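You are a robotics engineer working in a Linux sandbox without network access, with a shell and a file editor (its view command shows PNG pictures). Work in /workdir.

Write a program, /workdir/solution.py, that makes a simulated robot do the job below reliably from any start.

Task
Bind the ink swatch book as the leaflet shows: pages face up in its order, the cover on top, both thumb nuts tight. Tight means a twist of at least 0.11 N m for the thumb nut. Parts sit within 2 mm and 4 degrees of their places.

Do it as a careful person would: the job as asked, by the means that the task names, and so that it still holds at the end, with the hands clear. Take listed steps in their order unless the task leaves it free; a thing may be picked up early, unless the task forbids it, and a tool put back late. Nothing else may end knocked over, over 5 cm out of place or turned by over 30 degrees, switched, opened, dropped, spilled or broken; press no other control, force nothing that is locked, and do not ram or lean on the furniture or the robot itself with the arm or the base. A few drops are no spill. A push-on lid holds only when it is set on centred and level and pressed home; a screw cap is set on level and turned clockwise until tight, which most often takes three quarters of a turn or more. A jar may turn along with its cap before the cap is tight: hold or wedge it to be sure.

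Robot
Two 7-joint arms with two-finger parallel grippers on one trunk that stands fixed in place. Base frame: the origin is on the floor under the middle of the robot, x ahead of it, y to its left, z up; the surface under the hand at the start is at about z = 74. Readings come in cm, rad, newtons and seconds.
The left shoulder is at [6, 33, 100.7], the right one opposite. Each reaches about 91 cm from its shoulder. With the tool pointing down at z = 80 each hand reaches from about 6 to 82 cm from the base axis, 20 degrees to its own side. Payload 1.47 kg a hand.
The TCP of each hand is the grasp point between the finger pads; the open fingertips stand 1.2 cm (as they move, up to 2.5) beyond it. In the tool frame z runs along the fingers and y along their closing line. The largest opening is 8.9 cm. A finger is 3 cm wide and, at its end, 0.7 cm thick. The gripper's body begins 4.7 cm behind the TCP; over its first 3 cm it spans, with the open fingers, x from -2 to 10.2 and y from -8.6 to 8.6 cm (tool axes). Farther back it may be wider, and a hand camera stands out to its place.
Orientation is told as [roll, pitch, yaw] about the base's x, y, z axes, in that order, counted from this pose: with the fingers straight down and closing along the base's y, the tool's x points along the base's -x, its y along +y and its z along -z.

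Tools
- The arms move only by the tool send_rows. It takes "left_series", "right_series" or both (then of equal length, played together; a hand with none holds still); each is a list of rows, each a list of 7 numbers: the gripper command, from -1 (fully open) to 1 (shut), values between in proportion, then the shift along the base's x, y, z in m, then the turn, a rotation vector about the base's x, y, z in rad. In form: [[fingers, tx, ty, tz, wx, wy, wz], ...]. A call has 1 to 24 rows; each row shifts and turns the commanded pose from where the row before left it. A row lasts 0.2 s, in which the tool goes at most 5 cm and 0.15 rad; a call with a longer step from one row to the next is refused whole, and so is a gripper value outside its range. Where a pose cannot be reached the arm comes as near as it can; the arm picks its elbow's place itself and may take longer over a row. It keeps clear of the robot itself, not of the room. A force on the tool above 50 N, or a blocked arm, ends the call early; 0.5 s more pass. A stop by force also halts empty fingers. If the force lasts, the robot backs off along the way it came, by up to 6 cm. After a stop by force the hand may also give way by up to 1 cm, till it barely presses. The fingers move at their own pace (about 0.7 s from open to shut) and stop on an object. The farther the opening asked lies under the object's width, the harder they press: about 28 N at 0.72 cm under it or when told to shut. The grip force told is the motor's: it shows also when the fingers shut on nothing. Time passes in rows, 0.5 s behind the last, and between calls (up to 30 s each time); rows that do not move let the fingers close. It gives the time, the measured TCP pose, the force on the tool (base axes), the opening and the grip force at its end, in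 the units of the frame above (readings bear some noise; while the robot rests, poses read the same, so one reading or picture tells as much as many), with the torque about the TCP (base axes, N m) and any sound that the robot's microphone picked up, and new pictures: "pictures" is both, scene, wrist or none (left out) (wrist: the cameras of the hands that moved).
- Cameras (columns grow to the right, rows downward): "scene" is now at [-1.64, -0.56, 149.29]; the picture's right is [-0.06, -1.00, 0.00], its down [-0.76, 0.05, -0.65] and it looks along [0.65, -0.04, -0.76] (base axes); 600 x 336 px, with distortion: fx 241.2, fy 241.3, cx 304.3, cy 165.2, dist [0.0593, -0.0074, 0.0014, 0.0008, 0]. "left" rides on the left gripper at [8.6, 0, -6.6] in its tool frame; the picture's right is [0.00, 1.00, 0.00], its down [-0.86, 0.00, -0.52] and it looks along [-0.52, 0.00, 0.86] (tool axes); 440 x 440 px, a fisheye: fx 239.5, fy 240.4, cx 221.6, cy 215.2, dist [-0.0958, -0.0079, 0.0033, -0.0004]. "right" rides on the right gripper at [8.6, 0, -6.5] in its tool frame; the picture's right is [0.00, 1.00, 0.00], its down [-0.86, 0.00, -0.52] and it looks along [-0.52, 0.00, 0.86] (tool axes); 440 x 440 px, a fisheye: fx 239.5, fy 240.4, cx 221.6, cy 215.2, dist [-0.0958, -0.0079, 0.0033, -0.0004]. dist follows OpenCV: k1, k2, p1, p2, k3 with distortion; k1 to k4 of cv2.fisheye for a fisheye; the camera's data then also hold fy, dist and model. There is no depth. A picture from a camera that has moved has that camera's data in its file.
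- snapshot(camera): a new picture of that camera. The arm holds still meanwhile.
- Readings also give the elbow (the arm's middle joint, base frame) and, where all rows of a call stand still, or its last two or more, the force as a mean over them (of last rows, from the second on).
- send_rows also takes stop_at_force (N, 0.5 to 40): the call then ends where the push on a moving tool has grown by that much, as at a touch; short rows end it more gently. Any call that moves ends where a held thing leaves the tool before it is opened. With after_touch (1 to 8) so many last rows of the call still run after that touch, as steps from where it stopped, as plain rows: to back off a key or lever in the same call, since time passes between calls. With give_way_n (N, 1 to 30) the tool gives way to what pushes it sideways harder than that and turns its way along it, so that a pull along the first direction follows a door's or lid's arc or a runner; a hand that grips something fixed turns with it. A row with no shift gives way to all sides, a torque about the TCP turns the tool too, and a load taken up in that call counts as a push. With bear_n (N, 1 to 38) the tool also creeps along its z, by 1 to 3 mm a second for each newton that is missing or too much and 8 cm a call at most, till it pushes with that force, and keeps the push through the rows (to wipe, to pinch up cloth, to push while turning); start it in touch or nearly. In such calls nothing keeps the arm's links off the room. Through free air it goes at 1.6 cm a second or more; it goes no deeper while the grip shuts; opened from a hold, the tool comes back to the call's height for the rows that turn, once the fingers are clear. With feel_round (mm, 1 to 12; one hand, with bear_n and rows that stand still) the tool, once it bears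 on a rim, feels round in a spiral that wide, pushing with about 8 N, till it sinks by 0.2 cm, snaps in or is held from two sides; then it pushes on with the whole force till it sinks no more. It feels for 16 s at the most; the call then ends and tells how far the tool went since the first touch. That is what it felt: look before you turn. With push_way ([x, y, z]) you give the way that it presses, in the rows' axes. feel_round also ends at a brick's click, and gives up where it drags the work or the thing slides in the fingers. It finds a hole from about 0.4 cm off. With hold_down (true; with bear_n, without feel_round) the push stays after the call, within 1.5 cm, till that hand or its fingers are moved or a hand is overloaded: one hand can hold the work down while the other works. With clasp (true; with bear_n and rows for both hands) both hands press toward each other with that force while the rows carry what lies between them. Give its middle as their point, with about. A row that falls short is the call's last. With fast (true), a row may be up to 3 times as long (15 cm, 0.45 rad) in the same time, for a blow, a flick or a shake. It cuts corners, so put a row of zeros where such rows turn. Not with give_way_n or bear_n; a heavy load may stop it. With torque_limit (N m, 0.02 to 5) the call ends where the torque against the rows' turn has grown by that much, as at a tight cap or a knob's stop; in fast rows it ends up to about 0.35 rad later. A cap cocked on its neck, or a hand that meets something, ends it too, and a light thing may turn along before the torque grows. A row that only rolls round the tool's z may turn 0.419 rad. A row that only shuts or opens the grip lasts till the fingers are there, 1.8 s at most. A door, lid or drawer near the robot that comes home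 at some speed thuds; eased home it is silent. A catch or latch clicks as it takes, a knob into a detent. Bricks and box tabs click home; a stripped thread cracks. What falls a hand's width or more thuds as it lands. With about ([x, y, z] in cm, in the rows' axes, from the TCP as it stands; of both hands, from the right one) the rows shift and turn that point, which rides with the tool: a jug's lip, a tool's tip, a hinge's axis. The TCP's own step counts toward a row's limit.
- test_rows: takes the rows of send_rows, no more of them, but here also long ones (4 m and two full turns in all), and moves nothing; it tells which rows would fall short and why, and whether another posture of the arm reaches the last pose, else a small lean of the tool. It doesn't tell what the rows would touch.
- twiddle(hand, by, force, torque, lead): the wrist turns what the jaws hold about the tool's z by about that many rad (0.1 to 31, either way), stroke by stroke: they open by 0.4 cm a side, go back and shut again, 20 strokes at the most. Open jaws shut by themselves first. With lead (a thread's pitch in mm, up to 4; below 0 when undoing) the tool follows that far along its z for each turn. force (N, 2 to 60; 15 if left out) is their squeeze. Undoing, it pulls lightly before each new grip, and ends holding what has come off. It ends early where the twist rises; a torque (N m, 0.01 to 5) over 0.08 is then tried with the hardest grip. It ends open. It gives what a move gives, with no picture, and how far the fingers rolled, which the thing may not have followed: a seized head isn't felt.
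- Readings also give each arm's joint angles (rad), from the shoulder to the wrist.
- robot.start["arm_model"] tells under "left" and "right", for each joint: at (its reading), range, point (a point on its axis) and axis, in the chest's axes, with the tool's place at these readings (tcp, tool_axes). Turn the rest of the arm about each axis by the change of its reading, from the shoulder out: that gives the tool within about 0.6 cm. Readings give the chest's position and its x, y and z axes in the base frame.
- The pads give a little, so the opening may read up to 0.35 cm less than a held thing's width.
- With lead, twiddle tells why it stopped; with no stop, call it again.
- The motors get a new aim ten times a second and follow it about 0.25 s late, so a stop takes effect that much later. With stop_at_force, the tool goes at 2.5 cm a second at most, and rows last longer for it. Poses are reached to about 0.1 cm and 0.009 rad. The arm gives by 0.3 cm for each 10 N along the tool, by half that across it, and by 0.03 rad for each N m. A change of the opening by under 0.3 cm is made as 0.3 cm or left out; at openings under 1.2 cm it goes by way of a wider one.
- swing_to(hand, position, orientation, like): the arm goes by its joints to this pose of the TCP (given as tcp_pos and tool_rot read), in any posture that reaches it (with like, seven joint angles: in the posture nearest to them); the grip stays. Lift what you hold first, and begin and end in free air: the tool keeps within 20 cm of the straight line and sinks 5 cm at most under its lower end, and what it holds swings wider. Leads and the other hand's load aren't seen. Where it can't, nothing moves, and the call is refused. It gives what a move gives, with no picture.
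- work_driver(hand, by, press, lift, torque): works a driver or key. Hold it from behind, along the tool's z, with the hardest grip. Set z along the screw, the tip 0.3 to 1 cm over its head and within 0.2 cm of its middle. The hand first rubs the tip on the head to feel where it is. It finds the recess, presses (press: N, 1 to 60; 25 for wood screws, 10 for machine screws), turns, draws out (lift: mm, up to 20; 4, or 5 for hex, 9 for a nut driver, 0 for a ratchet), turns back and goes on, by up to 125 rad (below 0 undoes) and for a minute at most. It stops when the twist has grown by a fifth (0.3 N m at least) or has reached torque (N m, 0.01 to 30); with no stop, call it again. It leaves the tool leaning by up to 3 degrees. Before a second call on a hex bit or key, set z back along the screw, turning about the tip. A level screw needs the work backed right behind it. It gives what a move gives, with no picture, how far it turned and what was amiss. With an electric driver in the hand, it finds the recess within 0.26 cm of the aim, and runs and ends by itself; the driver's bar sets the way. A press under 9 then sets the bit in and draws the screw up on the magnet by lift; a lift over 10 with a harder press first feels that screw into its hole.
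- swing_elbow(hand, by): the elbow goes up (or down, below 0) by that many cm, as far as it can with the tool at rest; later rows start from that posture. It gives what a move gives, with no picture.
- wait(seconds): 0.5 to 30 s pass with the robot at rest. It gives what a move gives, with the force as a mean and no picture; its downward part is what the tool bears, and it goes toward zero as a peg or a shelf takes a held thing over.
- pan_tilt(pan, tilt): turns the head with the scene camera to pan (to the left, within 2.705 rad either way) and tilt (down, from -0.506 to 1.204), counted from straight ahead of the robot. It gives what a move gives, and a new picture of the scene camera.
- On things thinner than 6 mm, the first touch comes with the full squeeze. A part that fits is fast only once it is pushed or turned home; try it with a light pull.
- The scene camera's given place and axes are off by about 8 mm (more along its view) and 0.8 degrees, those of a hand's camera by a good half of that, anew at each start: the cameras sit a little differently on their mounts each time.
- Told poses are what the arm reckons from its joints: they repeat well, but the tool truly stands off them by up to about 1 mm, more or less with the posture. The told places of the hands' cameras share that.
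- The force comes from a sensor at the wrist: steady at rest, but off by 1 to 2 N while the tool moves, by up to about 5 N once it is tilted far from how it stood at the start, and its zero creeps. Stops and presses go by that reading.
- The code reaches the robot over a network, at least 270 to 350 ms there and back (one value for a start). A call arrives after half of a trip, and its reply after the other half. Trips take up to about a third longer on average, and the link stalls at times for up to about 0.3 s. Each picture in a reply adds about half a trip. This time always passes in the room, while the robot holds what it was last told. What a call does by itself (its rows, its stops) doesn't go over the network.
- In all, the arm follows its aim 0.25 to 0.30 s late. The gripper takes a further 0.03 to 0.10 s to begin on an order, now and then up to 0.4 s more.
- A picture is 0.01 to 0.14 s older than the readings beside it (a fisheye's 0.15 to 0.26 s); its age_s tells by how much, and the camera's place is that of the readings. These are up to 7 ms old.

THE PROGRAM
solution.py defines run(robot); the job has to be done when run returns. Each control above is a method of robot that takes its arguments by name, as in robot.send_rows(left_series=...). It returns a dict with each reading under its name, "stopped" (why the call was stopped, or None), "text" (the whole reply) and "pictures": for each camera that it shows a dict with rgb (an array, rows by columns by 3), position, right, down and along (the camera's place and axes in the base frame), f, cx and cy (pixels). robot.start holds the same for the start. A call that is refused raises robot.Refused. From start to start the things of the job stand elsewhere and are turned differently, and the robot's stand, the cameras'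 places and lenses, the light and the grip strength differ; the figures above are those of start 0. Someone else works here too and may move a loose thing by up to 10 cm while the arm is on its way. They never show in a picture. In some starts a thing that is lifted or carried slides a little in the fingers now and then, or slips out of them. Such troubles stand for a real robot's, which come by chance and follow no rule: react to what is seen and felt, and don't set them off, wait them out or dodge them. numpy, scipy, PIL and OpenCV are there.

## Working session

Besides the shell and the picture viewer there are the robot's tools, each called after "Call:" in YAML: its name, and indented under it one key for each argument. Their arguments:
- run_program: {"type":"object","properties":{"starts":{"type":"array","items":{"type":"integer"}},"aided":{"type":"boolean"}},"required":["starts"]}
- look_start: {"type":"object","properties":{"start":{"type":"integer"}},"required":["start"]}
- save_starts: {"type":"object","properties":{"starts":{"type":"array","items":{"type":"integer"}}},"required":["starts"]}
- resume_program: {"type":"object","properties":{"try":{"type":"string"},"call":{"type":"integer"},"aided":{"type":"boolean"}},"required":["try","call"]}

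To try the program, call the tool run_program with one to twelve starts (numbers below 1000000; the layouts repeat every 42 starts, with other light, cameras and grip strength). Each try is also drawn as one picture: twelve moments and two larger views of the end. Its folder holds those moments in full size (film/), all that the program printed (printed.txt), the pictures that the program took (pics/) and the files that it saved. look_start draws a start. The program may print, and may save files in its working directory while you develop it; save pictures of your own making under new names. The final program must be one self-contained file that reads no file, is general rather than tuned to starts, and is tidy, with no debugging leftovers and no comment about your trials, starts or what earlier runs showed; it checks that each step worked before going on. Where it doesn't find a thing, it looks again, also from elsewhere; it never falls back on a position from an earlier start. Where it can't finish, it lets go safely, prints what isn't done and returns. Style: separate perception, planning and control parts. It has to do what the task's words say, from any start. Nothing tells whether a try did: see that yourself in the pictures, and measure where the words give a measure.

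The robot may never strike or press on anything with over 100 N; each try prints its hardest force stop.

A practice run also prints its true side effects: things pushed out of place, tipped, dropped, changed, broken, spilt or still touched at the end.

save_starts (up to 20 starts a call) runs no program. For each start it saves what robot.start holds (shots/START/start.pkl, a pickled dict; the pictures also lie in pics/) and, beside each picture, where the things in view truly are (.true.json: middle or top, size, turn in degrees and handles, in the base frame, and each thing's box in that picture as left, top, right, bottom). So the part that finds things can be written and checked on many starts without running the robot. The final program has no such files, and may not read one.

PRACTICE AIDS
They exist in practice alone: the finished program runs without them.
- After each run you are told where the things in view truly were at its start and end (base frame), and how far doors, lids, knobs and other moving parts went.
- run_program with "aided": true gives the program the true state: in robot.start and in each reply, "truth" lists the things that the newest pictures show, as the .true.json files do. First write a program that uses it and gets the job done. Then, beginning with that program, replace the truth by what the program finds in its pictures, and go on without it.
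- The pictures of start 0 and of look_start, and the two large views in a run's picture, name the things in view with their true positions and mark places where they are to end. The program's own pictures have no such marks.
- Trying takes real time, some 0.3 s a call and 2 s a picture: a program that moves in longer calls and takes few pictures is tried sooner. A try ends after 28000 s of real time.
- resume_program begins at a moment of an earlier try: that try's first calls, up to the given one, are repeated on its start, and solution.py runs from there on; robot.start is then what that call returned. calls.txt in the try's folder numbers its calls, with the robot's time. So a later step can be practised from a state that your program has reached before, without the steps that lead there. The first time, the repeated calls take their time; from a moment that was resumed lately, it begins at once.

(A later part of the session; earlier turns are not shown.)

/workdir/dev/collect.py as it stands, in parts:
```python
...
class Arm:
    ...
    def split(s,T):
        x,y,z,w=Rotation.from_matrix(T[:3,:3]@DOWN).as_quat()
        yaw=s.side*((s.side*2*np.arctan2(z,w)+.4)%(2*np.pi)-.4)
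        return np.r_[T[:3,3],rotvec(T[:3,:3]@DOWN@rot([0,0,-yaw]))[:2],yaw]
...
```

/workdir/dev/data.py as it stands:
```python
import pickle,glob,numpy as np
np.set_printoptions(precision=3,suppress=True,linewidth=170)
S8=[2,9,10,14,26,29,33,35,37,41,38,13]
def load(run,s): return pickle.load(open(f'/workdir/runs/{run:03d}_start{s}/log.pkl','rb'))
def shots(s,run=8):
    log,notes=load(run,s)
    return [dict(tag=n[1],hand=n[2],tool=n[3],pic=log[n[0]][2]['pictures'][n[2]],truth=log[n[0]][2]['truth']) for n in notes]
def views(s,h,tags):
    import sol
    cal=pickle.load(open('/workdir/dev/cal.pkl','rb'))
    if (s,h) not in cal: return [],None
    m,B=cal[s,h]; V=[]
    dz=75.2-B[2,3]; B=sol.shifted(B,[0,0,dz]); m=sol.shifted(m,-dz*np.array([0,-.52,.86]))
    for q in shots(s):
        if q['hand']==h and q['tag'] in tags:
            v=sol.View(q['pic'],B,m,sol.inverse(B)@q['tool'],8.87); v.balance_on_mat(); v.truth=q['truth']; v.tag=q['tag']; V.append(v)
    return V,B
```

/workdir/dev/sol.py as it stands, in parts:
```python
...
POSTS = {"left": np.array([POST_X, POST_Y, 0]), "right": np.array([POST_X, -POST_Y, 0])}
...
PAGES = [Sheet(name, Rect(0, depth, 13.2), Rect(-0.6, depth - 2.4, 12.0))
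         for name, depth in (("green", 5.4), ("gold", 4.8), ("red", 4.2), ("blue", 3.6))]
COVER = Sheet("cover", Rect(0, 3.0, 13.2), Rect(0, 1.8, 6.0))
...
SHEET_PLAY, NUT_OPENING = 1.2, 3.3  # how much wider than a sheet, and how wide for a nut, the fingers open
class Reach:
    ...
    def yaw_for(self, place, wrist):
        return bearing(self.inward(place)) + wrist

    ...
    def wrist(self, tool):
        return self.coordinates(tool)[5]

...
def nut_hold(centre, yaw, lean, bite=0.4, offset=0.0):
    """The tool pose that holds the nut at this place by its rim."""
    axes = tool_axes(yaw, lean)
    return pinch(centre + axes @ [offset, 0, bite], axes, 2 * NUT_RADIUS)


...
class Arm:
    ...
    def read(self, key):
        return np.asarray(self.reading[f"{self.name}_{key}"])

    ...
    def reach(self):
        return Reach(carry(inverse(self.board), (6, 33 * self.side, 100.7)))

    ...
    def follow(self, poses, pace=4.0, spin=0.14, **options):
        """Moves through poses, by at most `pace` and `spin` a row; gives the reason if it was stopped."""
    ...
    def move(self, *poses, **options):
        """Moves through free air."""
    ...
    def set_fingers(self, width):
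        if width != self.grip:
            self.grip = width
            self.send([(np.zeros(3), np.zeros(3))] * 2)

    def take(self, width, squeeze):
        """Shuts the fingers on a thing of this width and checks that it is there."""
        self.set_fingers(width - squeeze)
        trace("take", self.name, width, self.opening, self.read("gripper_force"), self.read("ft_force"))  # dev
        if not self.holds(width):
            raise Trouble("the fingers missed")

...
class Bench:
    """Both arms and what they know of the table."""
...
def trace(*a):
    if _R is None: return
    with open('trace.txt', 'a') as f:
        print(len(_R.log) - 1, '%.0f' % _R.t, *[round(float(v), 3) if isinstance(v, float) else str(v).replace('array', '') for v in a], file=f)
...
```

Call:
run_program:
  starts: [0,2,41]
  aided: true

```text
start 0: the program ran to its end; ended at 482 s after 242 calls; force stops 0; side effects: book nut0 is still touched; picture: runs/010_start0/film.png
truly, at the start (base frame, cm): green swatch page middle [67.1, -22.5, 75.8], turned -90.0 degrees; gold swatch page middle [51.9, -22.5, 75.8], turned -90.0 degrees; red swatch page middle [67.7, 13.5, 75.8], turned -90.0 degrees; blue swatch page middle [60.0, -22.5, 75.8], turned -90.0 degrees; swatch book cover middle [60.3, 13.5, 75.8], turned -90.0 degrees; thumb nut middle [51.5, 2.6, 75.4], turned -101.0 degrees; thumb nut middle [50.4, -11.3, 75.4], turned 143.0 degrees; binding board middle [61.5, -4.5, 74.8], turned -90.0 degrees; binding plate middle [63.5, -4.5, 76.1], turned -90.0 degrees
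truly, at the end (base frame, cm): green swatch page middle [63.5, -4.5, 75.3], turned -90.0 degrees; gold swatch page middle [63.8, -4.5, 75.6], turned -90.0 degrees; red swatch page middle [64.1, -4.5, 75.8], turned -90.0 degrees; blue swatch page middle [64.4, -4.5, 76.0], turned -90.0 degrees; swatch book cover middle [64.8, -4.5, 76.3], turned -90.0 degrees; thumb nut middle [50.4, -11.3, 75.4], turned 143.0 degrees; binding plate middle [63.4, -4.4, 76.1], turned -90.0 degrees; binding board middle [61.5, -4.5, 74.8], turned -90.0 degrees; swatch book leaflet middle [87.5, 0.2, 87.3], turned -89.0 degrees
EXC

start 2: the program ran to its end; ended at 468 s after 236 calls; force stops 0; side effects: book nut0 is still touched; picture: runs/010_start2/film.png
truly, at the start (base frame, cm): green swatch page middle [67.1, -17.5, 75.8], turned -90.0 degrees; gold swatch page middle [51.9, -17.5, 75.8], turned -90.0 degrees; red swatch page middle [67.7, 18.5, 75.8], turned -90.0 degrees; blue swatch page middle [60.0, -17.5, 75.8], turned -90.0 degrees; swatch book cover middle [60.3, 18.5, 75.8], turned -90.0 degrees; thumb nut middle [49.6, 19.1, 75.4], turned 166.0 degrees; thumb nut middle [46.6, 8.1, 75.0], turned -92.0 degrees; binding board middle [61.5, 0.5, 74.8], turned -90.0 degrees; binding plate middle [63.4, 0.5, 76.1], turned -90.0 degrees
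truly, at the end (base frame, cm): green swatch page middle [63.6, 0.6, 75.3], turned -89.0 degrees; gold swatch page middle [63.9, 0.6, 75.5], turned -89.0 degrees; red swatch page middle [64.2, 0.6, 75.8], turned -90.0 degrees; blue swatch page middle [64.5, 0.6, 76.0], turned -90.0 degrees; swatch book cover middle [64.8, 0.6, 76.3], turned -90.0 degrees; thumb nut middle [65.0, 5.2, 76.9], turned 151.0 degrees; thumb nut middle [46.6, 8.1, 75.0], turned -92.0 degrees; binding plate middle [63.5, 0.6, 76.1], turned -90.0 degrees; binding board middle [61.5, 0.5, 74.8], turned -90.0 degrees; swatch book leaflet middle [87.3, 10.8, 87.3], turned -91.0 degrees
EXC

start 41: the program ran to its end; ended at 741 s after 392 calls; force stops 0; side effects: none; picture: runs/010_start41/film.png
truly, at the start (base frame, cm): green swatch page middle [77.1, -27.5, 75.8], turned -90.0 degrees; gold swatch page middle [61.9, -27.5, 75.8], turned -90.0 degrees; red swatch page middle [77.7, 8.5, 75.8], turned -90.0 degrees; blue swatch page middle [70.0, -27.5, 75.8], turned -90.0 degrees; swatch book cover middle [70.3, 8.5, 75.8], turned -90.0 degrees; thumb nut middle [67.8, -4.3, 75.4], turned -78.0 degrees; thumb nut middle [59.6, -1.2, 75.4], turned -13.0 degrees; binding board middle [71.5, -9.5, 74.8], turned -90.0 degrees; binding plate middle [73.5, -9.5, 76.1], turned -90.0 degrees
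truly, at the end (base frame, cm): green swatch page middle [73.6, -9.4, 75.3], turned -90.0 degrees; gold swatch page middle [73.9, -9.4, 75.6], turned -90.0 degrees; red swatch page middle [74.2, -9.4, 75.8], turned -90.0 degrees; blue swatch page middle [74.4, -9.5, 76.0], turned -90.0 degrees; swatch book cover middle [74.8, -9.5, 76.3], turned -90.0 degrees; thumb nut middle [64.5, -4.5, 75.4], turned -75.0 degrees; thumb nut middle [61.4, -1.5, 75.4], turned -15.0 degrees; binding board middle [71.5, -9.5, 74.8], turned -90.0 degrees; binding plate middle [73.4, -9.5, 76.1], turned -90.0 degrees
Stopped, as the right hand did not arrive (out of reach). Not done: the left nut is not tight; the right nut is not tight.
```

```bash
cd /workdir/runs; for s in 0 2 41; do echo == $s; grep -v "sighting\|survey\|calibr\|take .* [345]\.[0-9] " 010_start$s/trace.txt | cut -c1-170 | tail -n +5 | head -50; done
```

```text
== 0
65 143 plan green right [  3.649 -17.953   0.7  ] [-0.    -0.     1.547] [ 0.  0. -1.] [0.15 0.   0.2 ]
85 177 plan gold right [-11.534 -17.99    0.7  ] [-0.    -0.     1.642] [ 0.  0. -1.] [0.45 0.   0.4 ]
106 212 plan red left [ 4.359 17.973  0.7  ] [ 0.    -0.     1.717] [-0.  0. -1.] [0.75 0.   0.6 ]
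119 233 stopped left the force on the tool changed by  along as the tool got [ 0.857 -0.11   3.971] [0.  0.5 0.5]
133 255 plan blue right [ -3.483 -18.002   0.7  ] [-0.    -0.     1.776] [ 0.  0. -1.] [1.05 0.   0.8 ]
154 291 plan cover left [-3.106 18.01   0.7  ] [ 0.    -0.     1.817] [-0.  0. -1.] [1.35 0.   1.  ]
176 332 stopped right  the force on the tool changed b  along as the tool got [1.521 0.021 3.648] [-0.3 -0.2  0.4]
183 348 stopped right  the force on the tool changed b  along as the tool got [ 1.501 -0.019  3.648] [-0.3 -0.3  0.7]
190 365 stopped right  the force on the tool changed b  along as the tool got [ 1.621 -0.009  3.638] [-0.1 -0.1  0.5]
197 380 stopped right  the force on the tool changed b  along as the tool got [1.691 0.031 3.648] [-0.2  0.   0.9]
201 387 CHECKPOINT
204 396 trouble a nut is not where it was seen
213 419 nut [-8.661 -1.936  0.431] [ 0.001 -0.01   1.   ]
217 426 track_nut [ 0.026 -0.034  0.   ] 0.056
219 432 take right 2.05 2.09 27.6 [ 0.   0.  -0.3]
220 432 track_nut [ 0.072 -0.012  0.   ] 0.076
224 437 track_nut [-0.013  0.03   0.   ] 0.095
226 441 stopped right  the force on the tool changed b  along as the tool got [1.534 4.751 4.988] [0.1 0.1 0.3]
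226 441 set on 0 [-0.051  0.     2.21 ] 2.779 [0.1 0.1 0.3]
228 442 track_nut [0.069 0.013 0.   ] 0.112
230 448 stopped right : the force on the tool changed   along as the tool got [1.564 4.591 4.548] [0.7 0.3 1.1]
230 448 set on 0.15 [-0.051  0.     2.21 ] 2.339 [0.7 0.3 1.1]
231 454 first turn [-0.6 -2.6  0.3] 0.02
237 468 take left 2.05 2.09 10.8 [0.2 0.  0. ]
238 472 stroke [1.567 4.679 4.589] [0.5 0.  0.1] 0.03 10.4
241 478 take left 2.05 2.03 8.1 [0.1 0.1 0. ]
242 482 stopped left  the torque grew by the amount a s now the measured one [1.537 4.669 4.49 ] [0.5 0.2 0.1]
242 482 stroke [1.537 4.669 4.49 ] [0.5 0.2 0.1] 0.02 8.1
242 482 CHECKPOINT
242 482 Traceback (most recent call last):
  File "solution.py", line 1508, in run
    try: _run(_R)
         ~~~~^^^^
  File "solution.py", line 1472, in run
    bench.persist(NutWork(bench, name).attempt)
    ~~~~~~~~~~~~~^^^^^^^^^^^^^^^^^^^^^^^^^^^^^^
  File "solution.py", line 1092, in persist
    result = step(*arguments)
  File "solution.py", line 1334, in attempt
    return self.name in self.layout.capped and self.screw_down()
                                               ~~~~~~~~~~~~~~~^^
  File "solution.py", line 1454, in screw_down
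    checkpoint(self.bench); raise SystemExit  # dev
                            ^^^^^^^^^^^^^^^^
SystemExit

== 2
65 143 plan green right [  3.588 -17.984   0.7  ] [-0.    -0.     1.547] [ 0.  0. -1.] [0.15 0.   0.2 ]
85 173 plan gold right [-11.57  -17.975   0.7  ] [-0.    -0.     1.642] [ 0.  0. -1.] [0.45 0.   0.4 ]
94 186 stopped right  the held thing left the tool; t s now the measured one [-11.52  -18.006   4.339] [-0.2 -0.3  0.1]
94 186 short right 0.0 0.0 [ 0.534  0.325 -0.211  2.178  0.106  0.646 -1.323] [-11.52  -18.006   4.339]
94 186 trouble the right hand did not arrive (stopped in row 1 (right hand): the held thing left the tool; the commanded pose is now the measured one)
100 197 plan gold right [-11.339 -17.921   0.7  ] [-0.     1.5    1.642] [ 0.  0. -1.] [0.45 0.   0.4 ]
121 232 plan red left [ 4.164 18.031  0.7  ] [ 0.    -0.     1.717] [-0.  0. -1.] [0.75 0.   0.6 ]
142 266 plan blue right [ -3.504 -18.011   0.7  ] [-0.    -0.     1.776] [ 0.  0. -1.] [1.05 0.   0.8 ]
163 300 plan cover left [-3.231 18.017  0.7  ] [ 0.    -0.     1.817] [-0.  0. -1.] [1.35 0.   1.  ]
181 326 CHECKPOINT
187 342 nut [-13.961  18.535   0.419] [ 0.033 -0.015  0.999]
192 355 track_nut [-0.035  0.002  0.   ] 0.093
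194 360 take left 2.05 2.07 23.6 [-0.1  0.  -0.2]
195 360 track_nut [-0.021  0.003  0.   ] 0.169
199 366 track_nut [-0.048  0.03   0.   ] 0.361
201 371 stopped left  the force on the tool changed b  along as the tool got [1.569 4.673 4.419] [ 0.1 -0.2  0.3]
201 371 set on 0 [-0.029 -0.     2.029] 2.389 [ 0.1 -0.2  0.3]
202 377 first turn [-0.4 -2.4 -1.2] 0.02
207 390 take left 2.05 2.07 9.0 [-0.3 -0.1  0. ]
208 393 stroke [1.629 4.654 4.579] [ 0.4 -1.   0.2] 0.03 8.5
211 400 take left 2.05 2.07 9.9 [-0.1  0.   0.1]
212 405 stroke [1.519 4.633 4.439] [-0.9 -2.  -0.3] 0.0 8.1
215 412 take left 2.05 2.07 9.2 [-0.1  0.2  0. ]
216 416 stroke [1.579 4.603 4.349] [ 0.3  0.2 -0.3] -0.01 8.8
219 422 take left 2.05 2.07 9.3 [ 0.   0.1 -0.1]
220 427 stroke [1.499 4.633 4.219] [-0.6 -1.6  0.1] 0.02 9.2
223 434 take left 2.05 2.07 8.8 [ 0.6 -0.1 -0.1]
224 438 stroke [1.509 4.603 4.119] [ 0.  -0.7 -0.1] 0.02 8.7
227 445 take left 2.05 2.07 9.1 [0.  0.2 0.2]
228 449 stroke [1.579 4.583 3.999] [ 0.6  0.  -0.1] 0.0 8.5
231 455 take left 2.05 2.07 9.6 [ 0.2 -0.1 -0.1]
232 459 stroke [1.569 4.633 4.019] [ 0.1  0.  -0.3] 0.02 8.7
235 466 take left 2.05 2.07 9.4 [ 0.   0.2 -0.1]
236 468 stopped left the torque grew by the amount as s now the measured one [1.559 4.653 3.909] [-1.2 -0.2  0.1]
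236 468 stroke [1.559 4.653 3.909] [-1.2 -0.2  0.1] -0.04 8.9
236 468 CHECKPOINT
236 468 Traceback (most recent call last):
  File "solution.py", line 1508, in run
    try: _run(_R)
         ~~~~^^^^
  File "solution.py", line 1472, in run
    bench.persist(NutWork(bench, name).attempt)
    ~~~~~~~~~~~~~^^^^^^^^^^^^^^^^^^^^^^^^^^^^^^
  File "solution.py", line 1092, in persist
    result = step(*arguments)
  File "solution.py", line 1334, in attempt
    return self.name in self.layout.capped and self.screw_down()
                                               ~~~~~~~~~~~~~~~^^
  File "solution.py", line 1454, in screw_down
    checkpoint(self.bench); raise SystemExit  # dev
== 41
65 142 plan green right [  3.712 -17.988   0.7  ] [-0.    -1.5    1.547] [ 0.  0. -1.] [0.15 0.   0.2 ]
85 171 plan gold right [-11.45  -18.086   0.7  ] [-0.    -3.     1.642] [ 0.  0. -1.] [0.45 0.   0.4 ]
106 204 plan red left [ 4.335 17.943  0.7  ] [-0.283  3.235  1.817] [ 0.12  -0.099 -0.988] [-10.   18.   -0.1]
126 234 plan red right [-9.908 18.002 -0.1  ] [-0.    -3.     2.097] [ 0.  0. -1.] [0.75 0.   0.6 ]
140 260 stopped right  the force on the tool changed b  along as the tool got [ 0.907 -2.842  4.394] [-0.7  0.2  1.4]
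153 276 plan blue right [ -3.426 -18.099   0.7  ] [-0.    -1.742  1.764] [ 0.     0.1   -0.995] [1.05 0.   0.8 ]
174 310 plan cover right [-3.084 17.943  0.7  ] [ 0.    -3.729  1.803] [-0.     0.296 -0.955] [1.35 0.   1.  ]
193 342 CHECKPOINT
200 358 nut [-13.791   8.237   0.543] [0.044 0.047 0.998]
200 358 stage right [ 0. -0. -1.] -0.0 [-12.      8.      2.599]
204 367 track_nut [-0.026 -0.04   0.   ] 0.045
206 372 take right 2.05 2.04 27.2 [-0.7  0.2  0.4]
207 372 track_nut [-0.044 -0.059  0.   ] 0.051
221 399 nut [-12.065   7.979   0.499] [0.039 0.012 0.999]
221 399 stage right [ 0. -0. -1.] -0.0 [-12.      8.      2.599]
225 408 track_nut [-0.007 -0.018  0.   ] 0.054
227 413 take right 2.05 2.04 28.1 [-0.9  0.   0.6]
228 413 track_nut [-0.128 -0.115  0.   ] 0.068
242 441 nut [-12.097   7.915   0.475] [0.031 0.018 0.999]
242 441 stage right [ 0. -0. -1.] -0.0 [-12.      8.      2.599]
246 449 track_nut [ 0.012 -0.018  0.   ] 0.054
248 454 take right 2.05 2.04 28.5 [-0.5  0.3  0.7]
249 454 track_nut [-0.039 -0.065  0.   ] 0.062
263 482 nut [-12.069   7.98    0.446] [0.035 0.008 0.999]
263 482 stage right [ 0. -0. -1.] -0.0 [-12.      8.      2.599]
267 490 track_nut [ 0.054 -0.028  0.   ] 0.054
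269 496 take right 2.05 2.04 28.4 [-0.4  0.3  0.8]
270 496 track_nut [ 0.005 -0.087  0.   ] 0.066
284 523 nut [-12.06    7.943   0.493] [0.037 0.002 0.999]
284 523 stage right [ 0. -0. -1.] -0.0 [-12.      8.      2.599]
288 531 track_nut [ 0.028 -0.051  0.   ] 0.048
290 536 take right 2.05 2.04 28.0 [-0.2  0.5  0.6]
291 536 track_nut [-0.078 -0.101  0.   ] 0.069
305 564 nut [-12.039   7.907   0.478] [0.025 0.03  0.999]
305 564 stage right [ 0. -0. -1.] -0.0 [-12.      8.      2.599]
309 572 track_nut [ 0.023 -0.035  0.   ] 0.049
311 578 take right 2.05 2.04 27.9 [-0.1  0.6  0.4]
312 578 track_nut [-0.019 -0.034  0.   ] 0.051
325 605 short right 0.506 0.01 [ 0.398  0.763  0.164  1.431 -0.14   0.962 -1.927] [-11.934   7.945   4.6  ]
325 605 trouble the right hand did not arrive (out of reach)
335 629 nut [-5.644  5.195  0.467] [0.008 0.021 1.   ]
335 629 stage right [-0.  0. -1.] -0.0 [-9.     5.     2.599]
339 640 track_nut [ 0.04  -0.054  0.   ] 0.052
341 646 take right 2.05 2.04 27.3 [-0.2  0.3  0.6]
342 646 track_nut [ 0.026 -0.124  0.   ] 0.052
355 669 nut [-9.042  4.973  0.465] [0.039 0.028 0.999]
355 669 stage right [ 0. -0. -1.] -0.0 [-9.     5.     2.599]
359 678 track_nut [ 0.033 -0.052  0.   ] 0.055
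361 683 take right 2.05 2.08 28.0 [0.  0.4 0.5]
362 683 track_nut [-0.028 -0.035  0.   ] 0.04
```

```bash
cd /workdir/dev; wc -l src/*; cat > mkexp.py <<'E'
# mkexp.py RUN START CALL expfile : builds solution.py that restores the state and runs exp(bench)
import sys,pickle,base64
run,s,call,f=sys.argv[1:]
st=open(f'/workdir/runs/{int(run):03d}_start{s}/state{call}.pkl','rb').read()
src=open('/workdir/dev/sol.py').read()+f'''
import base64
def _run(robot):
    st=_pk.loads(base64.b64decode({base64.b64encode(st)!r}))
    bench=Bench(robot); L=bench.layout
    for n,a in bench.arms.items(): a.__dict__.update(st['arms'][n]); a.arrivals=2
    bench.at_work=st['at_work']; L.leaflet=st['leaflet']; L.nuts=st['nuts']; L.capped=st['capped']; L.bound=PAGES+[COVER]
    L.risers={{s:st['risers'][s.name] for s in L.bound if s.name in st['risers']}}
    exp(bench)
'''+open(f).read()
open('/workdir/solution.py','w').write(src)
E
cat > /tmp/e.py <<'E'
def exp(bench):
    arm=bench.arms['left']; r=bench.robot
    def nut(): return [(t['centre'],t['yaw']) for t in arm.reading.get('truth',[]) if 'nut' in t['name'] or 'plate' in t['name']]
    arm.set_fingers(NUT_OPENING); trace('open',arm.read('wrist_torque'))
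    y=arm.reach.yaw_for(POSTS['left'],1.5)
    P=lambda y: nut_hold(POSTS['left']+1.85*Z,y,0,bite=.25)
    y0=arm.reach.yaw_for(POSTS['left'],arm.reach.wrist(arm.target))
    arm.move(*[P(a) for a in np.linspace(y0,y,10)]); trace('back',arm.read('wrist_torque'))
    arm.take(2.05,.75); trace('shut',arm.read('wrist_torque'))
    for k in range(1,40):
        st=arm.follow([P(y-.05*k)])
        trace(k,arm.read('wrist_torque'),arm.read('ft_force'),arm.read('gripper_force'),[l for l in arm.reading['text'].split('\n') if 'sound' in l or 'hear' in l or 'crack' in l])
        if k%8==0: arm.reading['truth']=r.snapshot(camera='left')['truth']; trace(nut())
    trace(arm.reading['text'][:1500])
E
python3 mkexp.py 10 2 236 /tmp/e.py
```

```text
  185 src/a_head.py
  328 src/b_see.py
  104 src/c_nut.py
  278 src/d_plan.py
  136 src/e_arm.py
  445 src/f_job.py
 1476 total
```

Call:
resume_program:
  try: "010_start2"
  call: 236
  aided: true

```text
start 2: the program ran to its end; ended at 523 s after 46 calls; force stops 0; side effects: book nut0 is still touched; picture: runs/011_start2/film.png
truly, at the start (base frame, cm): green swatch page middle [67.1, -17.5, 75.8], turned -90.0 degrees; gold swatch page middle [51.9, -17.5, 75.8], turned -90.0 degrees; red swatch page middle [67.7, 18.5, 75.8], turned -90.0 degrees; blue swatch page middle [60.0, -17.5, 75.8], turned -90.0 degrees; swatch book cover middle [60.3, 18.5, 75.8], turned -90.0 degrees; thumb nut middle [49.6, 19.1, 75.4], turned 166.0 degrees; thumb nut middle [46.6, 8.1, 75.0], turned -92.0 degrees; binding board middle [61.5, 0.5, 74.8], turned -90.0 degrees; binding plate middle [63.4, 0.5, 76.1], turned -90.0 degrees
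truly, at the end (base frame, cm): green swatch page middle [63.5, 0.5, 75.3], turned -90.0 degrees; gold swatch page middle [63.9, 0.6, 75.6], turned -90.0 degrees; red swatch page middle [64.1, 0.5, 75.8], turned -90.0 degrees; blue swatch page middle [64.4, 0.5, 76.1], turned -91.0 degrees; swatch book cover middle [64.8, 0.5, 76.3], turned -91.0 degrees; thumb nut middle [65.0, 5.1, 77.0], turned 101.0 degrees; thumb nut middle [46.6, 8.1, 75.0], turned -92.0 degrees; binding plate middle [63.4, 0.5, 76.1], turned -90.0 degrees; binding board middle [61.5, 0.5, 74.8], turned -90.0 degrees; swatch book leaflet middle [87.3, 10.8, 87.3], turned -91.0 degrees
```

```bash
cd /workdir/runs; d=$(ls -d 011*); echo $d; cut -c1-200 $d/trace.txt | head -52
```

```text
011_start2
1 470 open [ 0.   -0.04  0.  ]
2 474 back [-0.04  0.    0.01]
3 476 take left 2.05 2.07 23.6 [-0.4  0.2 -0.2]
3 476 shut [-0.01 -0.05  0.01]
4 478 1 [-0.07  0.01  0.07] [-0.3  0.7  0.1] 23.3 []
5 479 2 [ 0.   -0.05  0.05] [-0.4  0.  -0.2] 23.4 []
6 480 3 [-0.04 -0.01  0.07] [-0.1  0.   0.3] 23.6 []
7 481 4 [-0.04 -0.02  0.09] [-0.3  0.   0.2] 24.2 []
8 482 5 [-0.01  0.    0.07] [0.  0.3 0. ] 23.7 []
9 483 6 [-0.03 -0.04  0.06] [-0.3  0.4  0. ] 23.7 []
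10 484 7 [-0.05  0.01  0.09] [-0.3  0.1  0.1] 23.3 []
11 485 8 [-0.05  0.01  0.13] [-0.3  0.2 -0.4] 23.5 []
12 485 [([65.0, 5.1, 76.9], 128.0), ([46.6, 8.1, 75.0], -92.0), ([63.5, 0.6, 76.1], -91.0)]
13 487 9 [-0.04 -0.01  0.13] [-0.2  0.3  0. ] 23.0 []
14 488 10 [-0.02  0.01  0.11] [ 0.   0.1 -0.2] 23.5 []
15 489 11 [-0.02 -0.02  0.1 ] [ 0.   0.2 -0.1] 23.7 []
16 490 12 [-0.01 -0.01  0.09] [-0.4  0.3  0. ] 23.6 []
17 491 13 [-0.06  0.01  0.06] [0.3 0.2 0.2] 22.3 []
18 492 14 [-0.03  0.01  0.07] [ 0.5 -0.1  0.1] 22.7 []
19 494 15 [-0.01 -0.01  0.11] [-0.1  0.4  0.1] 22.5 []
20 495 16 [0.02 0.02 0.12] [ 0.   0.1 -0.2] 22.3 []
21 495 [([65.0, 5.1, 76.9], 121.0), ([46.6, 8.1, 75.0], -92.0), ([63.5, 0.6, 76.1], -91.0)]
22 496 17 [-0.01  0.03  0.15] [-0.5 -0.1  0.1] 22.6 []
23 497 18 [-0.04  0.    0.17] [ 0.   0.1 -0.1] 22.1 []
24 498 19 [-0.04  0.    0.15] [ 0.1  0.3 -0.1] 23.1 []
25 500 20 [0.   0.02 0.16] [ 0.2 -0.1  0.1] 23.0 []
26 501 21 [0.04 0.03 0.19] [ 0.3  0.1 -0.1] 22.8 []
27 502 22 [0.   0.06 0.21] [0.2 0.  0.3] 22.7 []
28 503 23 [-0.04  0.    0.21] [-0.2 -0.1  0.1] 22.8 []
29 504 24 [-0.01 -0.01  0.17] [ 0.   0.  -0.1] 22.9 []
30 504 [([65.0, 5.1, 76.9], 105.0), ([46.6, 8.1, 75.0], -92.0), ([63.5, 0.6, 76.1], -91.0)]
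31 506 25 [-0.07  0.04  0.19] [0.1 0.7 0. ] 23.0 []
32 507 26 [-0.03  0.    0.18] [-0.2 -0.1  0. ] 23.1 []
33 508 27 [-0.02  0.01  0.13] [ 0.1 -0.2 -0.3] 23.6 []
34 509 28 [-0.01  0.03  0.11] [0.3 0.4 0. ] 23.4 []
35 510 29 [0.   0.   0.11] [0.  0.1 0.2] 22.6 []
36 511 30 [-0.01 -0.01  0.07] [ 0.  -0.3 -0.2] 23.2 []
37 512 31 [ 0.01 -0.03  0.05] [ 0.  -0.1 -0.1] 22.9 []
38 513 32 [ 0.01 -0.02  0.1 ] [ 0.  -0.1 -0.1] 22.7 []
39 513 [([65.0, 5.1, 76.9], 103.0), ([46.6, 8.1, 75.0], -92.0), ([63.5, 0.6, 76.1], -91.0)]
40 515 33 [0.   0.02 0.15] [ 0.3 -0.1  0. ] 21.7 []
41 516 34 [-0.1   0.08  0.19] [ 0.3  0.4 -0.2] 22.6 []
42 518 35 [ 0.08 -0.08  0.14] [1.1 1.1 0. ] 23.0 []
43 519 36 [ 0.1  -0.03  0.18] [ 1.2  1.9 -0.3] 22.9 []
44 520 37 [ 0.05 -0.03  0.18] [1.1 2.6 0. ] 23.7 []
45 521 38 [ 0.01 -0.05  0.16] [1.3 3.1 0.1] 24.1 []
46 523 39 [-0.03 -0.02  0.07] [ 0.3 -0.1  0.1] 23.4 []
46 523 time_s: 522.9
left_tcp_pos: [65.02, 5.2, 79.3]
left_tool_rot: [-0.002, 0.0, 2.259]
left_ft_force: [0.3, -0.1, 0.1]
left_wrist_torque: [-0.03, -0.02, 0.07]
```

```bash
cd /workdir/dev; cat > /tmp/a.py <<'E'
import sys; sys.path.insert(0,'/workdir/dev')
from data import *
log,notes=load(10,41); aim=None; out=[]
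for k,(n,kw,o) in enumerate(log):
    if n=='send_rows' and 'right_series' in kw:
        r=np.array(kw['right_series']); p=np.array(o['right_tcp_pos'])
        if aim is None or o['stopped']: aim=p.copy()
        else: aim+=r[:,1:4].sum(0)*100
        if 284<k<332 or k%25==0: out.append('%d n%d l%.1f %s %s'%(k,len(r),np.linalg.norm(r[-1,1:4])*100,'F' if 'stop_at_force' in kw else ' ',(p-aim).round(2)))
for i in range(0,len(out),3): print(' | '.join(out[i:i+3]))
print(log[325][2]['text'][-300:])
E
python3 /tmp/a.py
```

```text
75 n2 l0.6   [ 0.01 -0.01  0.03] | 100 n2 l0.0   [ 0.03  0.07 -0.03] | 150 n2 l0.0   [-0.04 -0.02  0.05]
250 n3 l0.7   [-0.1   0.02  0.4 ] | 275 n2 l0.0   [-0.17  0.07  0.5 ] | 285 n5 l0.0   [-0.25  0.19  0.53]
286 n2 l0.0   [-0.24  0.14  0.56] | 287 n1 l0.2   [-0.24  0.15  0.58] | 289 n9 l0.2 F [-0.25  0.17  0.5 ]
290 n2 l0.0   [-0.26  0.17  0.49] | 292 n3 l0.7   [-0.3   0.14  0.47] | 293 n2 l0.1   [-0.27  0.16  0.55]
294 n2 l1.0   [-0.24  0.14  0.53] | 295 n9 l0.1 F [-0.24  0.14  0.61] | 296 n2 l0.0   [-0.24  0.14  0.62]
297 n3 l1.0   [-0.28  0.14  0.61] | 298 n2 l0.0   [-0.27  0.13  0.59] | 299 n24 l0.0   [-0.17  0.1   0.62]
300 n1 l0.0   [-0.16  0.09  0.67] | 302 n16 l0.0   [-0.2   0.14  0.65] | 304 n16 l0.0   [-0.14  0.01  0.64]
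306 n5 l0.1   [-0.17  0.12  0.64] | 307 n2 l0.0   [-0.17  0.09  0.61] | 308 n1 l0.2   [-0.17  0.09  0.62]
310 n9 l0.2 F [-0.19  0.07  0.61] | 311 n2 l0.0   [-0.18  0.08  0.64] | 313 n3 l0.7   [-0.21  0.1   0.63]
314 n2 l0.1   [-0.12  0.1   0.69] | 315 n2 l1.0   [-0.19  0.07  0.65] | 316 n9 l0.1 F [-0.2   0.08  0.73]
317 n2 l0.0   [-0.2   0.08  0.74] | 318 n3 l1.0   [-0.18  0.08  0.69] | 319 n2 l0.0   [-0.17  0.09  0.69]
320 n24 l0.0   [-0.3   0.14  0.73] | 321 n1 l0.0   [-0.27  0.14  0.74] | 323 n16 l0.0   [-0.27  0.18  0.73]
325 n16 l0.0   [-0.21  0.16  0.8 ] | 326 n5 l0.8   [-0.23  0.16  0.81] | 327 n5 l1.8   [-0.3   0.2   0.77]
329 n24 l1.0   [-10.15 -20.51   8.69] | 330 n10 l1.0   [-10.13 -20.55   8.72] | 350 n10 l0.1   [-10.16 -20.77   8.64]
375 n16 l0.0   [ -9.99 -20.83   8.75]
ight_joint angles: [0.398, 0.763, 0.164, 1.431, -0.14, 0.962, -1.927]
right_elbow: [27.81, -22.9, 118.3]
right joints allow a turn about the tool's z of: [5.585, -1.396]
chest position: [0.0, 0.02, 100.7]
chest axes: [[1.0, 0.0, 0.0], [0.0, 1.0, 0.0], [0.0, 0.0, 1.0]]
head pan, tilt: [-0.035, 0.834]
```

```bash
cd /workdir/dev; cat > /tmp/a.py <<'E'
import sys; sys.path.insert(0,'/workdir/dev')
from data import *
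for s,h in ((41,'right'),(0,'right'),(2,'left')):
    log,notes=load(10,s); prev=None; E=[];segs=[[]]
    for k,(n,kw,o) in enumerate(log):
        if n=='swing_to': prev=None
        if n=='send_rows' and h+'_series' in kw:
            r=np.array(kw[h+'_series']); p=np.array(o[h+'_tcp_pos']); d=r[:,1:4].sum(0)*100
            if prev is not None and not o['stopped']:
                e=p-prev-d; kind='grip' if not r[:,1:].any() else 'F' if 'stop_at_force' in kw else 'turn' if abs(r[:,4:]).sum()>.3 else 'up' if d[2]>.5 else 'small' if np.linalg.norm(d)<.5 else 'other'
                E.append((kind,e)); segs[-1].append(e)
            else: segs.append([])
            prev=p
    print(s,h)
    for kind in ('grip','F','turn','up','small','other'):
        e=np.array([x[1] for x in E if x[0]==kind]); print('  ',kind,len(e),e.mean(0),e.std(0))
    print('   rms by lag',[np.sqrt(np.mean(np.concatenate([(np.cumsum(g,0)[l:]-np.cumsum(g,0)[:-l])**2 for g in segs if len(g)>l]),0)).round(2).tolist() for l in (1,2,4,8,16,30)])
E
python3 /tmp/a.py
```

```text
41 right
   grip 58 [ 0.001 -0.001 -0.001] [0.019 0.03  0.036]
   F 29 [-0.004  0.007  0.   ] [0.021 0.036 0.048]
   turn 56 [-0.001 -0.012  0.008] [0.058 0.068 0.064]
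   up 48 [0.    0.    0.003] [0.046 0.033 0.059]
   small 27 [0.004 0.015 0.015] [0.023 0.049 0.053]
   other 24 [-0.004  0.005 -0.003] [0.048 0.057 0.068]
   rms by lag [[0.04, 0.05, 0.06], [0.04, 0.05, 0.06], [0.05, 0.06, 0.07], [0.06, 0.06, 0.08], [0.08, 0.07, 0.1], [0.1, 0.1, 0.17]]
0 right
   grip 25 [-0.008  0.008 -0.008] [0.025 0.03  0.048]
   F 8 [-0.007 -0.001 -0.002] [0.023 0.043 0.061]
   turn 28 [0.016 0.005 0.003] [0.06  0.062 0.052]
   up 18 [-0.012 -0.011  0.009] [0.029 0.046 0.049]
   small 10 [-0.01   0.008 -0.017] [0.031 0.052 0.04 ]
   other 12 [ 0.004  0.019 -0.006] [0.04  0.053 0.071]
   rms by lag [[0.04, 0.05, 0.05], [0.05, 0.05, 0.06], [0.05, 0.06, 0.08], [0.07, 0.06, 0.1], [0.08, 0.07, 0.1], [0.08, 0.08, 0.16]]
2 left
   grip 28 [-0.005 -0.     0.011] [0.026 0.032 0.029]
   F 7 [0.013 0.006 0.003] [0.042 0.046 0.044]
   turn 36 [ 0.01  -0.001 -0.014] [0.061 0.044 0.054]
   up 8 [-0.014  0.04  -0.012] [0.043 0.056 0.043]
   small 7 [ 0.008 -0.013  0.009] [0.024 0.025 0.045]
   other 9 [ 0.012 -0.027 -0.02 ] [0.051 0.048 0.059]
   rms by lag [[0.05, 0.04, 0.05], [0.06, 0.05, 0.06], [0.07, 0.05, 0.07], [0.1, 0.05, 0.08], [0.05, 0.07, 0.15], [0.07, 0.11, 0.2]]
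```

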